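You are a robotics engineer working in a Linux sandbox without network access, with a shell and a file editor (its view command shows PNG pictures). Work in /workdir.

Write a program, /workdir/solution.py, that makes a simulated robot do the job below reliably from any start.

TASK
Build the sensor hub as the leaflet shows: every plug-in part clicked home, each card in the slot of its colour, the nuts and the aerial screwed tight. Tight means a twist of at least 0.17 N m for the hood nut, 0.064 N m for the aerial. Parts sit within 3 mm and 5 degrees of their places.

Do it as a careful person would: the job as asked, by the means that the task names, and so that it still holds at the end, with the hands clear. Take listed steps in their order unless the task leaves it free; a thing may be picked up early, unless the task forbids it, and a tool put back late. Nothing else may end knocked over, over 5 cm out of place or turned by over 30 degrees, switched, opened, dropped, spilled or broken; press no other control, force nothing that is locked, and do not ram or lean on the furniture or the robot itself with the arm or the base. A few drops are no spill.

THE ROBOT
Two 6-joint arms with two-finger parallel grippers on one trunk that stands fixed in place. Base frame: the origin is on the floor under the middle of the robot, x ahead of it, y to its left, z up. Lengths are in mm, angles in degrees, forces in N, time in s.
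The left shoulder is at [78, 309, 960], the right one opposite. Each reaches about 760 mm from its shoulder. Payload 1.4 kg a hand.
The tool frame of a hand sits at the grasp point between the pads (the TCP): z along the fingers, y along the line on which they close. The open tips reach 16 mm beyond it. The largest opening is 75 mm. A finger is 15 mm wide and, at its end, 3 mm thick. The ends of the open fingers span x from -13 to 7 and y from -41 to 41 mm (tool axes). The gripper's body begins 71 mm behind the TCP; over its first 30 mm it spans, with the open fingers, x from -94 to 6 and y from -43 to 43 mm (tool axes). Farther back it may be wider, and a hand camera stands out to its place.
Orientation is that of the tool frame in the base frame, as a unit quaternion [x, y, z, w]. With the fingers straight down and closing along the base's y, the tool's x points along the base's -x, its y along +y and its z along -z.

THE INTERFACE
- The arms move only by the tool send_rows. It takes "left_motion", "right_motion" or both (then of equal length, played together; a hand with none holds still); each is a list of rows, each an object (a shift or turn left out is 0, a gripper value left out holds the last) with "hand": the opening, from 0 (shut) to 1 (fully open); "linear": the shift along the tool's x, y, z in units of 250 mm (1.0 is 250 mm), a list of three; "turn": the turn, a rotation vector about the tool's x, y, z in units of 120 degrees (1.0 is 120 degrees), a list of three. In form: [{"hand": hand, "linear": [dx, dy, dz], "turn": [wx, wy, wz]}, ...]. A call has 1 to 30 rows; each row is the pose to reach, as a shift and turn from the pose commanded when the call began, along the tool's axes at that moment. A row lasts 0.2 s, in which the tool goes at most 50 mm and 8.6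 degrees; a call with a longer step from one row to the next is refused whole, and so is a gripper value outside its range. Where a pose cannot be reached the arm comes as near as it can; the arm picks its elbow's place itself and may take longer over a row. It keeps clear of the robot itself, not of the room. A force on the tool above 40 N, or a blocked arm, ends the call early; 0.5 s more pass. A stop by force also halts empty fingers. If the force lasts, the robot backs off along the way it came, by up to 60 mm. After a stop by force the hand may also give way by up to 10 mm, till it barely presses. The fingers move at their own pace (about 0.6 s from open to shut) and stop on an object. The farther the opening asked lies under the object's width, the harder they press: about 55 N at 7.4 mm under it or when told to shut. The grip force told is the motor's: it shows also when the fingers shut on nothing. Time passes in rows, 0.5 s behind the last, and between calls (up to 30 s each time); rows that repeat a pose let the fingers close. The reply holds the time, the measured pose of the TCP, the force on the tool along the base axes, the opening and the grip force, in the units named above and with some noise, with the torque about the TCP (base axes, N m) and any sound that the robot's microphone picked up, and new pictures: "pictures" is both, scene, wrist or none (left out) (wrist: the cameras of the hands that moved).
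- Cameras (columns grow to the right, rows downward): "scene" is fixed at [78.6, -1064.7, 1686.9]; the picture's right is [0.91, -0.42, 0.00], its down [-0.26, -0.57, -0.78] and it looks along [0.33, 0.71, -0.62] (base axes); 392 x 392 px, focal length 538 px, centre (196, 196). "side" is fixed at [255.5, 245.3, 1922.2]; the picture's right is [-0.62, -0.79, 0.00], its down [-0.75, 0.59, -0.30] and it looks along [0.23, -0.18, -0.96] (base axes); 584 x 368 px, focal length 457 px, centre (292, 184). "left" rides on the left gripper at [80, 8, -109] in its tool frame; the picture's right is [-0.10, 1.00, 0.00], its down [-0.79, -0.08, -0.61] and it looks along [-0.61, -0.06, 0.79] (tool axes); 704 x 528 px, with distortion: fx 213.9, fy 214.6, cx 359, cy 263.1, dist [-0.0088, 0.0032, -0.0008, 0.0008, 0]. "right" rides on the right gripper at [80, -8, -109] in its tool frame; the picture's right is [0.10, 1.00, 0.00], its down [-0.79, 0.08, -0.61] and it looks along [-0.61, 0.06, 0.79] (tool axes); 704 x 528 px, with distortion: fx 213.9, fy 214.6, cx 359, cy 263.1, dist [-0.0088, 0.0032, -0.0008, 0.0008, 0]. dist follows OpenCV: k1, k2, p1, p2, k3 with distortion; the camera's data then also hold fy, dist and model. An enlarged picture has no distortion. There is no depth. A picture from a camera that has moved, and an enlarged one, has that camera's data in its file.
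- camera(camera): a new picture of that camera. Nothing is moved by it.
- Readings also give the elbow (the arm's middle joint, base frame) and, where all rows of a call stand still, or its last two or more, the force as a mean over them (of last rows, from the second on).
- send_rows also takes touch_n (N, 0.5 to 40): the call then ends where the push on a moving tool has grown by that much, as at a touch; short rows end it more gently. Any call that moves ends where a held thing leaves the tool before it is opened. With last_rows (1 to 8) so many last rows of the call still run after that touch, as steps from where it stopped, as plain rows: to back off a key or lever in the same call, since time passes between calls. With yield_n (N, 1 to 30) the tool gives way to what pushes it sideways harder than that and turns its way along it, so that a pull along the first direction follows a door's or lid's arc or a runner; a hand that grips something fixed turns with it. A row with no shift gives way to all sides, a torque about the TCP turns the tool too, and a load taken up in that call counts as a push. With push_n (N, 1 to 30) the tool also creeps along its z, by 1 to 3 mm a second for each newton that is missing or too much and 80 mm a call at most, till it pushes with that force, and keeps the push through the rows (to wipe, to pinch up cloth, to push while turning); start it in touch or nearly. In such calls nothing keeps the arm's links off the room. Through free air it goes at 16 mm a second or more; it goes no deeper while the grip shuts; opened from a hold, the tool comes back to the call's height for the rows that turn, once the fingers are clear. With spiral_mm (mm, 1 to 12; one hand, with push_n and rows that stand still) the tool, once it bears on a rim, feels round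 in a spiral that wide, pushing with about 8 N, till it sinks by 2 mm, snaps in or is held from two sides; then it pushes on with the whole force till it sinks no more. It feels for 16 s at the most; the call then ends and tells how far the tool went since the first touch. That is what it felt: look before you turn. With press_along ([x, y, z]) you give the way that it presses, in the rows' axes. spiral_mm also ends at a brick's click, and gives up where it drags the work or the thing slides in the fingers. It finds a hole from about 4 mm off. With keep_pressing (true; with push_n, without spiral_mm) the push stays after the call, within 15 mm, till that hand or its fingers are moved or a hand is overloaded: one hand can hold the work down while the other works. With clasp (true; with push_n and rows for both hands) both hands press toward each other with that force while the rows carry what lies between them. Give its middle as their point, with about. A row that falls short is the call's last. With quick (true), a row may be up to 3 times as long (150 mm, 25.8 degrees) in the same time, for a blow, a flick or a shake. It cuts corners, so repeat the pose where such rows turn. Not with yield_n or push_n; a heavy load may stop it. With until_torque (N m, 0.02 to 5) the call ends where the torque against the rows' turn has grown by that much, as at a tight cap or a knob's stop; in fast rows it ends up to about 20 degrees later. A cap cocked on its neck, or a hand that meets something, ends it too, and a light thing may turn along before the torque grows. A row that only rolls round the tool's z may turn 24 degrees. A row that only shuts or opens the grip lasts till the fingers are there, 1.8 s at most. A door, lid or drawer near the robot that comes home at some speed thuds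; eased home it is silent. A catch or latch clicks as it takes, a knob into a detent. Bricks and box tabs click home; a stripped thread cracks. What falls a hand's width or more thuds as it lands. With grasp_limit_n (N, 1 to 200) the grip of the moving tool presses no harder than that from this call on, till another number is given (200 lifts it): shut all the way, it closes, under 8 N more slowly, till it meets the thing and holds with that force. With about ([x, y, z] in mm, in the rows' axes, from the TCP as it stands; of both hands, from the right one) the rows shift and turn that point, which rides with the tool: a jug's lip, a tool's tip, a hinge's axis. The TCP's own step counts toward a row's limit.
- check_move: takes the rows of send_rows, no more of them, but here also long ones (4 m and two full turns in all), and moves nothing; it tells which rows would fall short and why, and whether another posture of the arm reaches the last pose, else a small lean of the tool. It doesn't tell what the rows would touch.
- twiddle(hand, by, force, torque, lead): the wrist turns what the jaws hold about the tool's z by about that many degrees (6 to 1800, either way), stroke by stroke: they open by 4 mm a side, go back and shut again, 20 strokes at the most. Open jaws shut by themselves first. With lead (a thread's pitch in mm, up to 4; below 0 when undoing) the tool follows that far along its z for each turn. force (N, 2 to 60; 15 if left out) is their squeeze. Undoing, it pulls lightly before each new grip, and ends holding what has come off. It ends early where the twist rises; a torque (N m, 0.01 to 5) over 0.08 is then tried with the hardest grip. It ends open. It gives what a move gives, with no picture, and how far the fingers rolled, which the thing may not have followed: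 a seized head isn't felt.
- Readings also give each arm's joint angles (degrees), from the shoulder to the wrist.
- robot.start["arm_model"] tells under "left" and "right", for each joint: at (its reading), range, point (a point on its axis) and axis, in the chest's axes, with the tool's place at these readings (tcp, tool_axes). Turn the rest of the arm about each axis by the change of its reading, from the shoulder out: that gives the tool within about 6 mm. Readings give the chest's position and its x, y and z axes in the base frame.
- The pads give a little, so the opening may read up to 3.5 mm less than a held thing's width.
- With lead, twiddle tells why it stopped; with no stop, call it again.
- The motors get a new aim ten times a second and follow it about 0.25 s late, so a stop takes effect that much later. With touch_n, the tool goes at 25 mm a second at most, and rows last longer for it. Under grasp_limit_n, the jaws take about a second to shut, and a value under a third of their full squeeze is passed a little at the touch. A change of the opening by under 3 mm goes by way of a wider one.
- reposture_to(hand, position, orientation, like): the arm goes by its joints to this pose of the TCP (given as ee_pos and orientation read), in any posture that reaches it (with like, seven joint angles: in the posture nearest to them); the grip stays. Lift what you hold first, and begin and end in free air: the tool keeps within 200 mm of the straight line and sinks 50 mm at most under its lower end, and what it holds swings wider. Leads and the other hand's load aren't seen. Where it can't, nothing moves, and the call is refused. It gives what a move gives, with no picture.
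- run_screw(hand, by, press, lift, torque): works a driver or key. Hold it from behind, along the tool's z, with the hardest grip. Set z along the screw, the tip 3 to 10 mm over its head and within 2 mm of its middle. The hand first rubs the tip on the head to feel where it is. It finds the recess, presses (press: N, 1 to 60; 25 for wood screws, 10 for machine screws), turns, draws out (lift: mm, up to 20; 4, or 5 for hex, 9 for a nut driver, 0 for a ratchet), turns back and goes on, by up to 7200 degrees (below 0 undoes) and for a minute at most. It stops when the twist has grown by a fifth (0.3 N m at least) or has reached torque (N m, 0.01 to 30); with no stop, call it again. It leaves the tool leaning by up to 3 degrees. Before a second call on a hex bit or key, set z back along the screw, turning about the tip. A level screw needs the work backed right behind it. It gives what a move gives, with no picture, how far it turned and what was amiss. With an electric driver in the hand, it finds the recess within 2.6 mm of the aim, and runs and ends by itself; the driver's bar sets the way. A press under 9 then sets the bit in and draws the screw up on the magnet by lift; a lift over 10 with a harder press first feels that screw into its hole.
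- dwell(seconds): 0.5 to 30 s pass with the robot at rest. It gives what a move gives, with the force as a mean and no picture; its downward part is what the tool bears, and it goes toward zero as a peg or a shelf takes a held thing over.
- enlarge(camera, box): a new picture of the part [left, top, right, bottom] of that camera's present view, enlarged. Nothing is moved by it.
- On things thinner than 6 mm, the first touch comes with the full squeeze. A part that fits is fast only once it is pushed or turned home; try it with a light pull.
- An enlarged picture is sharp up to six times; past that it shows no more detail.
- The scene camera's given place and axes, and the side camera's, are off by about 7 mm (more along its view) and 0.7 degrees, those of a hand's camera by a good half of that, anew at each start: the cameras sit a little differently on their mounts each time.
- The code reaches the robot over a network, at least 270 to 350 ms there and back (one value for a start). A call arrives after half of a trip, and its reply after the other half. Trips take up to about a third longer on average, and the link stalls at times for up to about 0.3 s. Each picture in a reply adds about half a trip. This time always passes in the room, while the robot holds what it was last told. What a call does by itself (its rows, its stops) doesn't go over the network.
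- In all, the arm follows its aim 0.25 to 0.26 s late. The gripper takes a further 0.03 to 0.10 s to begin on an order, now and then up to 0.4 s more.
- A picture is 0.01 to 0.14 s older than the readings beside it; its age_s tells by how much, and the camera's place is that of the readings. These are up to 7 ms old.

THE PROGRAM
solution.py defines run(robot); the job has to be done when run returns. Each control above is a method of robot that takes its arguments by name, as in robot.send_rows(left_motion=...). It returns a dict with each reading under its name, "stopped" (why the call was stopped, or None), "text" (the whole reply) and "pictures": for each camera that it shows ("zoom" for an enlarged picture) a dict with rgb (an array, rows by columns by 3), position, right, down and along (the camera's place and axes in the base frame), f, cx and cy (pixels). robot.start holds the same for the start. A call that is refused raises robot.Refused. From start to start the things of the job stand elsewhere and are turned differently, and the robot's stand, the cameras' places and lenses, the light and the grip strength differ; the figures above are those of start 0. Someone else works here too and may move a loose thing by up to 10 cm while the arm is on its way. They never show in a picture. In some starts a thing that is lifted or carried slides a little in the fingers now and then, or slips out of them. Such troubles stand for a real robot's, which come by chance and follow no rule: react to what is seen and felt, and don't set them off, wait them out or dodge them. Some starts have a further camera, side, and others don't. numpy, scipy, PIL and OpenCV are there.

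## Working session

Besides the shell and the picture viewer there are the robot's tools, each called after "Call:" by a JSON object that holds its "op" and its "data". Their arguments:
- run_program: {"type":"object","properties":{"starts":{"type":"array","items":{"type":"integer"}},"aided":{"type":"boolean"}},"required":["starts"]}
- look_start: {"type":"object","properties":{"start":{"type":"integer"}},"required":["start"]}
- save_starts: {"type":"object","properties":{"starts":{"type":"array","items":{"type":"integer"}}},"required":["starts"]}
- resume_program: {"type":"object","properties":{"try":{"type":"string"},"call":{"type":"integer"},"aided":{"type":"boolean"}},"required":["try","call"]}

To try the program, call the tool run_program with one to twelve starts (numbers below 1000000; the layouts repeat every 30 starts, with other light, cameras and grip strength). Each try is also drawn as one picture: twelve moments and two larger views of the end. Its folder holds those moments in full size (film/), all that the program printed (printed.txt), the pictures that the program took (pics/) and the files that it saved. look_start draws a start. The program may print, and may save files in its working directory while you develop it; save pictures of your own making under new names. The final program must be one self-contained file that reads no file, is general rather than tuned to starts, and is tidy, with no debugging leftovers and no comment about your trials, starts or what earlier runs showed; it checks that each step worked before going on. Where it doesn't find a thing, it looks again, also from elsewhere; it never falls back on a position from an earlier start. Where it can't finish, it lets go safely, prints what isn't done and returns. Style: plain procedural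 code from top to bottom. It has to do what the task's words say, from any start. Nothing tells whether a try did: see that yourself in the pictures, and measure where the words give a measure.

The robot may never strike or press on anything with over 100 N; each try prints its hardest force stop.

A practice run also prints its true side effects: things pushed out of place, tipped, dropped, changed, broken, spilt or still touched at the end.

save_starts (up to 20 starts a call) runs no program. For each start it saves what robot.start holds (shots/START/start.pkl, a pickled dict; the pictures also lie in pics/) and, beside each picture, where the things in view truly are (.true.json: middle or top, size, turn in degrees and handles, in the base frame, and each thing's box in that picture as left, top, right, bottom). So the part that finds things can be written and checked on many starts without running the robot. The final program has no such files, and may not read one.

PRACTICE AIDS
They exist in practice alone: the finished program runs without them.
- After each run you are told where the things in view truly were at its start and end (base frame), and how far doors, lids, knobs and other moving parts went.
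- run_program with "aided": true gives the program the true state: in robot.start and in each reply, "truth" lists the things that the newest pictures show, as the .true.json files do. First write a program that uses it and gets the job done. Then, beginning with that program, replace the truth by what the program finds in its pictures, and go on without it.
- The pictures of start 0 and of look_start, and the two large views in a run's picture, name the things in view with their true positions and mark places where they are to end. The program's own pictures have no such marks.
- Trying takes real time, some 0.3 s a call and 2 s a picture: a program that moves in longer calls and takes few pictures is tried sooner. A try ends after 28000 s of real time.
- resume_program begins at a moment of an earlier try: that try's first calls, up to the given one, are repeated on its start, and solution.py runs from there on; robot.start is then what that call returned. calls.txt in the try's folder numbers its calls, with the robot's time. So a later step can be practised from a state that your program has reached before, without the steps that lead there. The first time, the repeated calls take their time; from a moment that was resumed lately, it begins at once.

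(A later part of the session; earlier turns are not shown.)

```bash
cd /workdir; cat src/k_handle.py
```

```text
# ---------------------------------------------------------------- picking up and putting down

def holding(hand):
    """Whether the fingers still have their thing between them. If not, it counts as lost."""
    arm = ARMS[hand]
    if arm['held'] is not None and arm['width'] < min(3, arm['gripped'] / 2):
        lose(arm['held'])
    return arm['held'] is not None


def see_held(picture, thing, least=0.5):
    """Corrects the pose of a held thing by a picture. A good view also finds it after it has slid in the fingers."""
    if register(picture, thing, least, 20):
        return True
    big, before = thing['kind'] in BIG, WORLD['spread'].copy()
    if big or picture['hand'] == thing['hand']:
        slid = np.kron(np.eye(2), inv(own_pose(thing))[:3, :3]) * ((3, 0.5, 3, 0.5, 4, 0.5) if big else (4, 0.5, 4, 1, 8, 1))
        WORLD['spread'][np.ix_(thing['slots'], thing['slots'])] += slid @ slid.T
        if register(picture, thing, least + 0.17, 40):
            return True
    WORLD['spread'] = before
    return False


def turn_aside(thing, hold, width):
    """Closing askew, the fingers turn a thing till it is as wide as they stand. Gives the grasp that has come of that."""
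    pose, block = pose_of(thing), block_of(thing['kind'], pose_of(thing))
    for angle in sorted(range(-60, 61, 3), key=abs):
        spin = shift(*block.mean(0)) @ turn(0, 0, angle) @ shift(*-block.mean(0))
        if np.ptp(apply(spin, block) @ (pose @ hold['pose'])[:3, 1]) < width + 3:
            set_pose(thing, spin @ pose, np.zeros(6))
            return hold if abs(angle) < 8 else {**hold, 'pose': inv(spin @ pose) @ pose @ hold['pose'], 'width': width}
    return hold


def close_on(hand, thing, hold):
    """Shuts the fingers on a thing. Tells whether they stopped at its width."""
    grip(hand, 0)
    width = ARMS[hand]['width']
    if not (width > 5 if hold['use'] == 'rough' else abs(width + 1 - hold['width']) < 3.5):
        return False
    if hold['use'] == 'rough' and thing['kind'] in BIG:
        hold = turn_aside(thing, hold, width)
    off = twist(inv(tool_pose(hand)) @ pose_of(thing) @ hold['pose']) * (1, 0, 1, 0, 1, 0)
    set_pose(thing, tool_pose(hand) @ from_twist(off) @ inv(hold['pose']), np.zeros(6), hand)
    slack = np.kron(np.eye(2), hold['pose'][:3, :3]) * (1, 0.4, 1, 0.7, 1.5, 0.7) * (2 if thing['kind'] in CARDS else 1)
    lever = np.eye(6)
    lever[:3, 3:] = np.cross(apply(hold['pose'], vec(0, 0, 12)), np.radians(np.eye(3))).T
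    WORLD['spread'][np.ix_(thing['slots'], thing['slots'])] = lever @ slack @ slack.T @ lever.T
    ARMS[hand].update(held=thing, gripped=width, hold=hold)
    return True


def let_go(hand):
    """Opens the fingers as far as there is room, and lifts them off the thing."""
    arm, thing = ARMS[hand], ARMS[hand]['held']
    width, cloud = max(arm['gripped'], arm['hold']['width']), obstacles()
    spare = next((spare for spare in (14, 10, 7) if clearance(gripper(min(75, width + spare)), tool_pose(hand), cloud) > 0.5), 4)
    set_pose(thing, pose_of(thing), (2, 2, 2, 2, 2, 3))
    arm['held'] = None
    play({hand: [resting(hand)] * 3}, width + spare)
    slide(hand, raised(tool_pose(hand), 45))


def feel_bench(hand, pose):
    """If there is room, goes on from a pose till the open fingers touch the bench, which tells how high the tool truly is."""
    tips = np.array([(x, side * ARMS[hand]['width'] / 2, 16) for x in (-7, 6) for side in (-1, 1)])
    points = apply(pose, tips)
    lowest, drop = np.argmin(points[:, 2]), points[:, 2].min() - TABLE
    if drop > 16 or not WORLD['bench'][cells_of(points)].all() or clearance(gripper(ARMS[hand]['width']), raised(pose, -drop), obstacles(), 3) < 2:
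        return False
    if bear(hand, raised(pose, -drop - 5), points[lowest], 0.5):
        tip, rates = linearised(lambda: tool_pose(hand) @ shift(*tips[lowest]), SLOTS[hand])
        correct(tip[2:3, :3] @ rates[:3], vec(TABLE - 0.7 - tip[2, 3]), np.full((1, 1), 0.8 ** 2), 12)
    return True


def pick(hand, thing, hold):
    """Takes a thing with a grasp, unless it turns out to lie differently. Tells whether it is in the hand."""
    def tool(height):
        return raised(pose_of(thing) @ hold['pose'], height)
    planned, edgewise, hemmed = tool(0), hold['use'] == 'give', hemmed_in(thing)
    travel(hand, tool(55), hold['opening'])
    if not confirm(hand, thing):
        discover(hand)
        return False
    if norm(twist(inv(planned) @ tool(0)) * (1, 1, 1, 2, 2, 2)) > 30:
        return False
    settle(hand, tool(20), 3, 2)
    if not (observe(hand, thing) or confirm(hand, thing)) or (edgewise and hemmed_in(thing) and not hemmed):
        return False
    thing['failed'].append((hand, hold['pose']))
    if not edgewise:
        feel_bench(hand, tool(0))
    settle(hand, tool(4 * edgewise), 1.5, 3)
    if edgewise and (hemmed or not feel_bench(hand, tool(0))):
        bear(hand, tool(-1), tool(0)[:3, 3], 0.5)
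    sideways, height, _ = miss_of(hand, tool(0), tool(0)[:3, 3])
    if max(sideways, height) < 5.5 and not close_on(hand, thing, hold):
        grip(hand, hold['opening'])
        loosen(thing, looseness(thing['kind']))
    slide(hand, raised(tool_pose(hand), 40))
    if holding(hand):
        thing['failed'].pop()
    return ARMS[hand]['held'] is not None


def put_down(hand, spot):
    """Sets the held thing down on the bench in a pose, and looks where it stands then."""
    thing, rough = ARMS[hand]['held'], ARMS[hand]['hold']['use'] == 'rough'

    def tool(height):
        return raised(spot @ inv(own_pose(thing)), height)
    travel(hand, tool(30))
    if holding(hand):
        if not rough:
            see_held(snap(hand, corners_of(thing), 15), thing)
        settle(hand, tool(8), 3, 1)
        bear(hand, tool(-2), spot[:3, 3], 0.5)
    if holding(hand):
        let_go(hand)
        thing['failed'] = []
        set_pose(thing, upright(*place_of(thing)[:2], 0, yaw_of(pose_of(thing) @ inv(spot))) @ shift(*-apply(spot, MIDDLES[thing['kind']])[:2], 0)
                 @ spot, looseness(thing['kind']))
        if rough or not confirm(hand, thing):
            thing['found'] = False
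            discover(hand)


def meeting_place(giver, takers):
    """Where in the air the other hand can best take the held card, and with which of the grasps (with their costs)."""
    taker, held, side = OTHER[giver], inv(own_pose(ARMS[giver]['held'])), SIDE[giver]
    turns = np.array([pointing(side * yaw, tilt) @ turn(0, 0, roll) for yaw in (-30, 0, 30, 60, 90)
                      for tilt in range(0, 91, 15) for roll in range(-120, 121, 20)])
    tools = np.concatenate([shift(x, side * y, 940) @ turns for x in (340, 400, 460) for y in (0, 80)])
    options, cloud = [], obstacles()
    for cost, hold in takers:
        giving = tools @ inv(hold['pose']) @ held
        apart = side * ((giving - tools) @ vec(-40, 0, -166, 1))[:, 1]
        costs = (cost + meeting_cost(held, hold) + reach_cost(giver, giving) + reach_cost(taker, tools) + reach_cost(taker, tools @ shift(0, 0, -50))
                 + np.maximum(0, 200 - apart) / 60 + (tools[:, 2, 2] + giving[:, 2, 2] + 2) ** 2)
        options += [(costs[i], giving[i], tools[i], hold) for i in np.argsort(costs)[:12] if costs[i] < np.inf]
    for _, giving, taking, hold in sorted(options, key=first):
        if (min(clearance(gripper(75), pose, cloud) for pose in (giving, taking)) >= 20
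                and clearance(WRIST, taking, arm_points(giver, joints_for(giver, giving))) > 10):
            return giving, hold
    return None, None


def hand_over(giver, job):
    """Passes a card that is held by its edges to the other hand, which takes its grip block."""
    taker, card, holds = OTHER[giver], ARMS[giver]['held'], fitting_grasps(job['kind'])
    see_held(snap(giver, corners_of(card), 15), card)
    costs = fitting_costs(job, holds)[HANDS.index(taker)]
    giving, hold = meeting_place(giver, [(costs[i], holds[i]) for i in np.argsort(costs)[:8] if costs[i] < np.inf])
    if giving is None:
        return False

    def tool(back):
        return pose_of(card) @ hold['pose'] @ shift(0, 0, -back)
    travel(giver, giving)
    if holding(giver):
        see_held(snap(giver, corners_of(card), 15), card)
        travel(taker, tool(60), hold['width'] + 16, alone=False)
    for back in (22, 0):
        if not holding(giver):
            return False
        see_held(snap(taker, corners_of(card), 25), card, 0.42)
        settle(taker, tool(back), 3 if back else 1.2, 3)
    if not close_on(taker, card, hold):
        grip(taker, hold['width'] + 16)
        slide(taker, tool_pose(taker) @ shift(0, 0, -60))
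        return False
    ARMS[giver]['held'] = None
    grip(giver, 75)
    slide(giver, tool_pose(giver) @ shift(0, 0, -70))
    return holding(taker)


def set_aside(hand):
    """Puts whatever the hand holds down on a free spot."""
    if holding(hand):
        thing, cloud = ARMS[hand]['held'], obstacles()
        rests = resting_poses(thing['kind'])[:3 if thing['kind'] in CARDS else 5] + [grounded('board', pose_of(thing))] * (thing is the('board'))
        spots, numbers, costs = spots_for(thing, rests)
        tools = spots @ inv(own_pose(thing))
        costs += reach_cost(hand, tools) + 10 * (tools[:, 2, 2] + 1) + 5 * ((numbers == 0) == (thing['kind'] in CARDS))
        for i in np.argsort(costs)[:600]:
            if costs[i] < np.inf and crowding(ARMS[hand]['width'] + 12, raised(tools[i], 2), cloud) < np.inf:
                return put_down(hand, spots[i])
        if len(spots):
            put_down(hand, spots[np.argmin(costs)])


def lying_in(outlines, thing):
    """The loose things, besides one, that lie in or beside an area."""
    near = distance_from(footprints(outlines)) < MARGIN
    return [other for other in known(thing, the('chassis')) if not other['home'] and (near & footprints([corners_of(other)])).any()]


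def shift_to(spot, hand, thing, hold):
    """Moves a thing to a spot on the bench. A large one first gets room made for it."""
    if thing['kind'] in BIG:
        clear_area([apply(spot, CORNERS[thing['kind']])], thing)
    if thing['found'] and not lying_in([apply(spot, CORNERS[thing['kind']])], thing) and pick(hand, thing, hold):
        if ARMS[hand]['hold'] is hold:
            put_down(hand, spot)
        set_aside(hand)


def drawing_strokes(thing):
    """The strokes, with their costs, by which a hand on its side could draw a far thing nearer, its fingertips on top."""
    kind, cloud, others = thing['kind'], obstacles(), obstacles(thing)
    block = block_of(kind, pose_of(thing))
    upper = block[np.argsort(-block[:, 2])[:4]]
    points = [upper.mean(0), *(0.6 * upper.mean(0) + 0.4 * upper)]
    for hand in HANDS:
        outward = np.degrees(np.arctan2(*(points[0] - shoulder(hand)[:3, 3])[1::-1]))
        for aside, tilt, roll, (i, point) in itertools.product((-20, 0, 20), range(42, 67, 4), (-90, 90), enumerate(points)):
            start = shift(*point) @ pointing(outward + aside, tilt) @ turn(0, 0, roll) @ shift(0.5, -2 * np.sign(roll), -16)
            cost = approach_cost(hand, start) + (tilt / 40) ** 2 + abs(aside) / 40 + 0.5 * (i > 0)
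            if cost < np.inf and (cost := cost + crowding(0, raised(start, 3), cloud, 2)) < np.inf:
                way = apply(turn(0, 0, outward + aside), vec(-1, 0, 0))
                free = [far for far in (25, 50, 75, 100) if WORLD['bench'][cells_of(point + (far + 15) * way)]
                        and min(clearance(gripper(0), raised(shift(*far * way) @ start, z), others, 4) for z in (0, -6)) > 2]
                if far := 25 * sum(far == 25 * (i + 1) for i, far in enumerate(free)):
                    yield cost + 100 / far, hand, start, shift(*far * way) @ start


def draw_nearer(thing):
    """Draws a thing that is too far to be grasped toward the robot. Tells whether there was a way to try that."""
    if thing['kind'] in BIG or min(norm((place_of(thing) - shoulder(hand)[:3, 3])[:2]) for hand in HANDS) < FAR:
        return False
    _, hand, start, end = min(drawing_strokes(thing), key=first, default=(0, None, 0, 0))
    if hand is None:
        return False
    before = place_of(thing)
    travel(hand, raised(start, 45), 40)
    if confirm(hand, thing):
        start, end = (shift(*place_of(thing) - before) @ pose for pose in (start, end))
        grip(hand, 0)
        settle(hand, raised(start, 6), 1.5, 3)
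        bear(hand, raised(start, -2), start[:3, 3], 4)
        play({hand: leading(hand, line(hand, end), 8) - 4 * yielding(hand, end[:3, 3], joints_for(hand, end))[:, 2]})
        set_pose(thing, shift(*(tool_pose(hand) - start)[:2, 3], 0) @ pose_of(thing), looseness(thing['kind']))
        slide(hand, raised(tool_pose(hand), 60), opening=40)
        lose(thing)
    discover(hand)
    look_round([thing['kind']], lambda: thing['found'])
    return True


def move_away(in_the_way):
    """Moves parts to where they can be taken for their jobs later, until in_the_way() names none that can be moved."""
    for _ in range(24):
        for thing in sorted(in_the_way(), key=lambda thing: (len(thing['failed']), thing['kind'] not in BIG)):
            jobs = [job for job in JOBS if job['kind'] == thing['kind']]
            cost, hand, hold, spot = plan(thing, min(jobs, key=lambda job: abs(place_of(thing)[1] / 5 + job['pose'][0, 3])), must_move=True)
            if np.isfinite(cost):
                shift_to(spot, hand, thing, hold)
                break
            if draw_nearer(thing):
                break
        else:
            break


def clear_area(outlines, owner):
    """Moves the parts out of an area that a thing needs."""
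    kept = WORLD['kept']
    WORLD['kept'] = kept + [points + MARGIN * unit(points - points.mean(0)) for points in outlines]
    move_away(lambda: lying_in(outlines, owner))
    WORLD['kept'] = kept


def out_of_reach():
    """The small parts that will be hard to take when their turn has come."""
    def cost(thing):
        cloud = hub_points(next(job for job in JOBS[::-1] if job['kind'] == thing['kind']))
        return picking_costs(thing, carrying_grasps(thing['kind'], pose_of(thing), 15), cloud).min()
    return [thing for thing in known() if thing['kind'] not in BIG + ('aerial',) and len(thing['failed']) < 3 and cost(thing) > 8]


def fetch(job):
    """Gets a part for a job into a hand, held so that it can go into its place. Gives that hand, or None."""
    for _ in range(10):
        if not search(job['kind']):
            return None
        loose = [thing for thing in known() if thing['kind'] == job['kind'] and not thing['home']]
        in_place = [thing for thing in loose if norm((pose_of(thing) - goal_of(job))[:3, 3]) < 20]
        cost, hand, hold, spot, thing = min(((*plan(thing, job), thing) for thing in in_place or loose), key=first)
        if np.isinf(cost):
            if not draw_nearer(thing):
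                lose(thing)
        elif spot is not None:
            shift_to(spot, hand, thing, hold)
        elif pick(hand, thing, hold):
            if hold['use'] == 'fit':
                return hand
            if hand_over(hand, job):
                return OTHER[hand]
            set_aside(hand)
    return None
```

```bash
cd /workdir; cat src/a_geo.py src/b_arm.py src/e_state.py src/f_move.py
```

```text
import itertools
import re

import cv2
import numpy as np
from scipy.ndimage import maximum_filter1d
from scipy.spatial import ConvexHull, cKDTree
from scipy.spatial.transform import Rotation

TABLE = 740.0
HANDS = ('left', 'right')
SIDE = {'left': 1, 'right': -1}
OTHER = {'left': 'right', 'right': 'left'}


# ---------------------------------------------------------------- poses

def vec(*values):
    return np.array(values, float)


def first(items):
    return items[0]


def norm(v):
    return float(np.linalg.norm(v))


def unit(v):
    return v / np.maximum(np.linalg.norm(v, axis=-1, keepdims=True), 1e-9)


def wrap(angle, period=360):
    return (angle + period / 2) % period - period / 2


def shift(x, y, z):
    pose = np.eye(4)
    pose[:3, 3] = x, y, z
    return pose


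def turn(x, y, z):
    """The pose of a rotation vector in degrees."""
    pose = np.eye(4)
    pose[:3, :3] = cv2.Rodrigues(np.radians(vec(x, y, z)))[0]
    return pose


def frame(place, axes):
    pose = shift(*place)
    pose[:3, :3] = Rotation.from_matrix(axes).as_matrix()
    return pose


def rotvec(pose):
    return Rotation.from_matrix(pose[..., :3, :3]).as_rotvec(degrees=True)


def twist(pose):
    return np.concatenate([pose[..., :3, 3], rotvec(pose)], -1)


def from_twist(v):
    return shift(*v[:3]) @ turn(*v[3:])


def inv(pose):
    return np.linalg.inv(pose)


def apply(pose, points):
    return points @ pose[:3, :3].T + pose[:3, 3]


def yaw_of(pose):
    return float(np.degrees(np.arctan2(pose[1, 0] - pose[0, 1], pose[0, 0] + pose[1, 1])))


def lean_of(pose):
    return float(np.degrees(np.arccos(np.clip(pose[2, 2], -1, 1))))


def upright(x, y, z, yaw):
    return shift(x, y, z) @ turn(0, 0, yaw)


def pointing(yaw, tilt=0.0):
    """Fingers down, leaning by tilt so that they point toward the heading yaw."""
    return turn(0, 0, yaw) @ turn(0, 180 - tilt, 0)


# ---------------------------------------------------------------- kinematics

LOWEST = vec(-148, -88, 30, -88, 2, -118)
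HIGHEST = vec(173, 118, 175, 88, 178, 118)
STIFFNESS = vec(80, 80, 80, 20, 10, 10)


def shoulder(hand):
    return shift(60, 300 * SIDE[hand], 960)


def chain(hand, q):
    """The tool's pose seen from the shoulder."""
    s = SIDE[hand]
    return (turn(0, 0, -s * q[0]) @ shift(20, 0, 0) @ turn(0, q[1], 0) @ shift(0, 0, 264)
            @ turn(0, q[2] - 90, 0) @ shift(245, 0, 60) @ turn(0, q[3], 0) @ shift(74, 0, 0)
            @ turn(0, 0, s * (q[4] - 90)) @ turn(-s * q[5], 0, 0) @ turn(0, 90, 0) @ shift(44, 0, 166.3))


def unchain(hand, pose):
    """The joint angles for tool poses seen from the shoulder. Out of reach, the elbow comes out straight."""
    x, y, z, place = (pose[..., :3, i] for i in range(4))
    wrist = place - 166.3 * z - 44 * x
    heading = np.arctan2(wrist[..., 1], wrist[..., 0])
    ahead = np.stack([np.cos(heading), np.sin(heading), 0 * heading], -1)
    aside = np.stack([-np.sin(heading), np.cos(heading), 0 * heading], -1)
    swing = np.arcsin(np.clip((z * aside).sum(-1), -1, 1))
    pitch = np.arctan2(-z[..., 2], (z * ahead).sum(-1))
    roll = np.arctan2((x * aside).sum(-1), (y * aside).sum(-1))
    out = (wrist * ahead).sum(-1) - 20 - 74 * np.cos(pitch)
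    up = wrist[..., 2] + 74 * np.sin(pitch)
    upper, fore = 264, np.hypot(245, 60)
    bend = np.arccos(np.clip((out ** 2 + up ** 2 - upper ** 2 - fore ** 2) / (2 * upper * fore), -1, 1))
    lift = np.arctan2(out, up) - np.arctan2(fore * np.sin(bend), upper + fore * np.cos(bend))
    elbow, s = bend + np.arctan2(60, 245), SIDE[hand]
    return np.degrees(np.stack([-s * heading, lift, elbow, pitch - lift - elbow + np.pi / 2,
                                s * swing + np.pi / 2, -s * roll], -1))


def leeway(q):
    return np.minimum(q - LOWEST, HIGHEST - q).min(-1)


def mount(hand):
    """The hand camera's given pose in the tool frame."""
    s = SIDE[hand]
    right, along = vec(-0.0978 * s, 0.9952, 0), vec(-0.6093, -0.0599 * s, 0.7907)
    return frame(vec(80, 8 * s, -109.1), np.stack([right, np.cross(along, right), along], 1))


# ---------------------------------------------------------------- what is known: one Kalman filter for arms and things

# An arm's errors: of its base, its joints' zeros, its tool, a part that changes as it moves, and its camera's mount.
ARM_SPREAD = vec(6, 6, 7, 0.6, 0.6, 0.6, 0.2, 0.4, 0.8, 2.5, 1.2, 2.5, 2.3, 2.3, 2.3,
                 0.8, 0.8, 0.8, 0.25, 0.25, 0.25, 3, 3, 3, 0.4, 0.4, 0.4)
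SLOTS = {'left': np.arange(27), 'right': np.arange(27, 54)}
WORLD = {}
ARMS = {}
THINGS = []


def begin(robot):
    kinds = [kind for kind, count in COUNTS.items() for _ in range(count)]
    THINGS[:] = [{'kind': kind, 'slots': 54 + 6 * i + np.arange(6), 'found': False, 'hand': None, 'home': None, 'failed': []}
                 for i, kind in enumerate(kinds)]
    spread = np.concatenate([ARM_SPREAD, ARM_SPREAD, np.zeros(6 * len(kinds))])
    WORLD.update(robot=robot, state=0 * spread, spread=np.diag(spread ** 2), heard=[], suspects=[], kept=[])
    for hand in HANDS:
        WORLD['state'][SLOTS[hand][2]] = -5
        ARMS[hand] = {'held': None, 'q': np.zeros(6), 'stuck': np.zeros(6), 'synced': False}
    take_readings(robot.start)


def take_readings(reply):
    for hand, arm in ARMS.items():
        if hand + '_ee_pos' in reply:
            q = np.delete(reply[hand + '_joint angles'], 2).astype(float)
            place = apply(shoulder(hand), chain(hand, q)[:3, 3])
            rates = np.array([apply(shoulder(hand), chain(hand, q + 0.01 * e)[:3, 3]) - place for e in np.eye(6)]) * 100
            q += rates @ np.linalg.solve(rates.T @ rates + 30 * np.eye(3), reply[hand + '_ee_pos'] - place)
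            kept, drift = np.exp(-max(0, np.abs(q - arm['q']).max() - 0.3) / 25), SLOTS[hand][15:21]
            WORLD['state'][drift] *= kept
            WORLD['spread'][drift] *= kept
            WORLD['spread'][:, drift] *= kept
            WORLD['spread'][drift, drift] += (1 - kept ** 2) * ARM_SPREAD[15:21] ** 2
            arm.update(q=q, width=reply[hand + '_grip_width'], stuck=arm['stuck'] * (np.abs(q - arm['q']) < 0.05))


def call(name, **arguments):
    reply = getattr(WORLD['robot'], name)(**arguments)
    take_readings(reply)
    WORLD['heard'] += re.findall(r'snap|pop|crack', ' '.join(re.findall(r'heard:.*', reply['text'])))
    if reply['stopped'] or 'out of reach' in reply['text']:
        for arm in ARMS.values():
            arm['synced'] = False
    return reply


def arm_ends(hand):
    error = WORLD['state'][SLOTS[hand]]
    return shoulder(hand) @ from_twist(error[:6]), error[6:12], shift(*error[12:15]) @ from_twist(error[15:21])


def tool_pose(hand, q=None):
    """Where the tool truly is at the joint readings q, or now."""
    base, zeros, tool = arm_ends(hand)
    return base @ chain(hand, (ARMS[hand]['q'] if q is None else q) + zeros) @ tool


def joints_for(hand, pose):
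    base, zeros, tool = arm_ends(hand)
    return unchain(hand, inv(base) @ pose @ inv(tool)) - zeros


def lens(hand):
    error = WORLD['state'][SLOTS[hand]]
    return shift(*error[21:24]) @ mount(hand) @ turn(*error[24:])


def camera_pose(hand, q=None):
    return tool_pose(hand, q) @ lens(hand)


def own_pose(thing):
    """A thing's pose on its carrier."""
    return thing['anchor'] @ from_twist(WORLD['state'][thing['slots']])


def carrier_of(thing):
    """The pose of what a thing moves with: the hand that holds it, the thing on which it is home, or else the room."""
    return tool_pose(thing['hand']) if thing['hand'] else pose_of(thing['home']) if thing['home'] else np.eye(4)


def pose_of(thing):
    return carrier_of(thing) @ own_pose(thing)


def place_of(thing):
    return apply(pose_of(thing), MIDDLES[thing['kind']])


def loosen(thing, slack):
    """Adds doubt to a thing's pose; slack holds shifts and turns along the axes of the room."""
    axes = np.kron(np.eye(2), pose_of(thing)[:3, :3])
    WORLD['spread'][np.ix_(thing['slots'], thing['slots'])] += axes.T @ np.diag(np.square(slack)) @ axes


def doubt_of(thing):
    """How far off a thing may be on its carrier, in the direction in which that is least known."""
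    return np.sqrt(np.linalg.eigvalsh(WORLD['spread'][np.ix_(thing['slots'][:3], thing['slots'][:3])]).max())


def set_pose(thing, pose, slack, hand=None, home=None):
    thing.update(found=True, hand=hand, home=home)
    thing['anchor'] = inv(carrier_of(thing)) @ pose
    WORLD['state'][thing['slots']] = 0
    WORLD['spread'][thing['slots']] = WORLD['spread'][:, thing['slots']] = 0
    loosen(thing, slack)


def things_of(*kinds):
    return [thing for thing in THINGS if thing['kind'] in kinds]


def the(kind):
    return things_of(kind)[0]


def known(*skipped):
    return [thing for thing in THINGS if thing['found'] and not any(thing is other for other in skipped)]


def linearised(function, slots):
    """A pose that depends on the state, and the rates of its twist."""
    pose, rates, state = function(), np.zeros((6, len(WORLD['state']))), WORLD['state']
    for slot in slots:
        state[slot] += 0.01
        rates[:, slot] = twist(inv(pose) @ function()) * 100
        state[slot] -= 0.01
    return pose, rates


def correct(rates, residual, noise, gate):
    """The filter's update. A measurement far outside what was expected is left out."""
    spread = WORLD['spread']
    inverse = np.linalg.inv(rates @ spread @ rates.T + noise)
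    surprise = residual @ inverse @ residual
    if surprise < gate:
        gain = spread @ rates.T @ inverse / max(1, surprise / 25)
        WORLD['state'] += gain @ residual
        spread = spread - gain @ rates @ spread
        WORLD['spread'] = (spread + spread.T) / 2
    return surprise < gate


# ---------------------------------------------------------------- moving the arms

# In degrees of command: each joint's friction, and how unevenly it slips.
FRICTION = vec(0.25, 0.23, 0.46, 0.55, 0.42, 0.42)
JERK = vec(0.09, 0.15, 0.28, 0.26, 0.11, 0.11)
JOINT_SETS = np.array(list(itertools.product((0, 1), repeat=6))[1:])
SHOULDER = np.eye(6)[1]
WEIGHTS = {'board': 1.6, 'hood': 2.6}


def levers(hand, point, q=None):
    """How a point that rides with the tool shifts and turns for a degree of each joint."""
    q = ARMS[hand]['q'] if q is None else q
    local = inv(tool_pose(hand, q)) @ shift(*point)
    return np.array([twist(shift(*-point) @ tool_pose(hand, q + 0.01 * e) @ local) for e in np.eye(6)]) * 100


def yielding(hand, point, q=None):
    """How far the command has to lead the joints for each newton and newton metre that the tool exerts at a point."""
    return np.degrees(levers(hand, point, q) * np.repeat((0.18 / np.pi, 1), 3) / STIFFNESS[:, None])


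def stretch(hand, q):
    """How far out from the shoulder the wrist is, in metres. The shoulder's friction and sag grow with that."""
    return norm(apply(chain(hand, q), vec(-44, 0, -186))[:2]) / 1000


def resting(hand, q=None):
    """The command under which an arm stays at the joint readings q, or where it is, with its load."""
    q, thing = ARMS[hand]['q'] if q is None else q, ARMS[hand]['held']
    aim = q + SHOULDER * (0.13 - 0.55 * stretch(hand, q))
    if thing is not None and thing['kind'] in WEIGHTS:
        aim += WEIGHTS[thing['kind']] * yielding(hand, (tool_pose(hand, q) @ own_pose(thing))[:3, 3], q)[:, 2]
    return aim


def sync(hand):
    """Gives the arm an absolute command, so that the command that later rows start from is known."""
    arm = ARMS[hand]
    arm['aim'] = np.clip(resting(hand), LOWEST + 1, HIGHEST - 1)
    pose, arm['synced'] = shoulder(hand) @ chain(hand, arm['aim']), True
    try:
        call('reposture_to', hand=hand, position=pose[:3, 3].tolist(), like=np.insert(arm['aim'], 2, 0).tolist(),
             orientation=Rotation.from_matrix(pose[:3, :3]).as_quat().tolist())
    except WORLD['robot'].Refused:
        arm['aim'] = arm['q']


def aim_of(hand):
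    if not ARMS[hand]['synced']:
        sync(hand)
    return ARMS[hand]['aim']


def paced(hand, aims, pace):
    """Joint commands, one a row, that pass through the aims at no more than pace (mm a row)."""
    rows = []
    for a, b in zip(aims, aims[1:]):
        poses = np.array([chain(hand, q) for q in np.linspace(a, b, 7)])
        steps = twist(inv(poses[:-1]) @ poses[1:])
        length = 6 * max(np.linalg.norm(steps[:, :3], axis=1).max(), 5.5 * np.linalg.norm(steps[:, 3:], axis=1).max())
        rows += list(np.linspace(a, b, int(length / pace) + 2)[1:])
    return rows


def play(rows, opening=None, **options):
    """Runs each hand's command through its list of joint aims, one a row. Tells whether nothing stopped it."""
    pace = 130 if options.get('quick') else 46
    rows = {hand: paced(hand, [aim_of(hand), *np.clip(aims, LOWEST - 1, HIGHEST + 1)], pace) for hand, aims in rows.items()}
    count = max(map(len, rows.values()))
    for begun in range(0, count, 30):
        motions = {}
        for hand, aims in rows.items():
            part = [aims[min(i, len(aims) - 1)] for i in range(begun, min(count, begun + 30))]
            steps = twist(inv(chain(hand, ARMS[hand]['aim'])) @ np.array([chain(hand, q) for q in part]))
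            motions[hand + '_motion'] = [{'linear': (s[:3] / 250).tolist(), 'turn': (s[3:] / 120).tolist()} for s in steps]
            if opening is not None:
                motions[hand + '_motion'][0]['hand'] = float(np.clip(opening / 75, 0, 1))
            ARMS[hand]['aim'] = part[-1]
        call('send_rows', **motions, **options)
        if not all(ARMS[hand]['synced'] for hand in rows):
            return False
    return True


def leading(hand, path, pace):
    """Joint commands for a path of joint readings. They first take up each joint's friction, and then lead it by that."""
    arm = ARMS[hand]
    aim_of(hand)
    steps = np.diff([arm['q'], *path], axis=0)
    ways = np.sign(steps) * (np.abs(steps) > 0.02)
    friction = FRICTION + SHOULDER * 1.55 * stretch(hand, path[-1])
    leads = resting(hand, path[-1]) - path[-1] + ways * (friction + np.maximum(0, ways * arm['stuck']))
    arm['stuck'] = np.clip(arm['stuck'] + 0.15 * ways[-1], -0.5, 0.5)
    return [arm['q'] + leads[0]] + paced(hand, [arm['q'] + leads[0], *(path + leads)], pace)


def follow(hand, path, pace=42, **options):
    """Takes a hand along a path of joint readings through free air. Tells whether it got there."""
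    arm = ARMS[hand]
    play({hand: leading(hand, path, pace)}, **options)
    arm['synced'] &= np.abs(arm['aim'] - resting(hand)).max() < 5
    return arm['synced']


def line(hand, *poses, step=25):
    """Joint readings along straight lines from the tool's present pose through the poses."""
    path, here = [], tool_pose(hand)
    for pose in poses:
        change = twist(inv(here) @ pose)
        count = int(max(norm(change[:3]), 4 * norm(change[3:])) / step) + 1
        path += [joints_for(hand, here @ from_twist(change * (i + 1) / count)) for i in range(count)]
        here = pose
    return path


def slide(hand, *poses, pace=25, **options):
    return follow(hand, line(hand, *poses), pace, **options)


def miss_of(hand, pose, point):
    """How far off the pose the tool is: sideways at the point, in height, and in angle."""
    error = tool_pose(hand) @ inv(pose)
    off = apply(error, point) - point
    return norm(off[:2]), off[2], norm(rotvec(error))


def settle(hand, pose, within, tries, point=None, above=0.0, size=30):
    """Brings the tool close to a pose nearby, or to that far above it on the shoulder's arc, by as few joints as will do.

    The miss is reckoned at a point of a thing of that size, and counts less along the arc."""
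    miss = np.inf
    for _ in range(tries):
        rates = levers(hand, pose[:3, 3] if point is None else point)
        change = joints_for(hand, pose) - ARMS[hand]['q'] + SHOULDER * above / rates[1, 2]
        rates[:, :2] -= np.outer(rates[:, 2], np.clip(rates[1, :2] / rates[1, 2], -1, 1))
        rates *= 1, 1, 0.4, 0.3 + size / 250, 0.3 + size / 250, size / 57
        before, miss = miss, norm(change @ rates)
        if miss < within or miss > max(4, 0.85 * before):
            break
        if miss > 7:
            slide(hand, tool_pose(hand, ARMS[hand]['q'] + change), pace=15)
            continue
        steps = np.array([change @ rates @ np.linalg.pinv(rates * used[:, None]) for used in JOINT_SETS])
        misses = (((steps - change) @ rates) ** 2).sum(1) + JOINT_SETS @ (JERK ** 2 * (rates ** 2).sum(1))
        follow(hand, [ARMS[hand]['q'] + steps[np.argmin(misses)]], 6)


def bear(hand, pose, point, force, arc=0.0):
    """Goes down to a pose and bears on whatever holds the tool back with up to that force.

    It goes the first bit of the way by the shoulder alone, whose arc is truer than a line of all joints."""
    q, rates = ARMS[hand]['q'], levers(hand, point)
    aims = leading(hand, [q - SHOULDER * arc / rates[1, 2]] * (arc > 0) + [joints_for(hand, pose)], 4)
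    return play({hand: aims + paced(hand, [aims[-1], aims[-1] - force * yielding(hand, point)[:, 2]], 5)})


def grip(hand, opening, **options):
    return call('send_rows', **{hand + '_motion': [{'hand': float(np.clip(opening / 75, 0, 1))}]}, **options)
```

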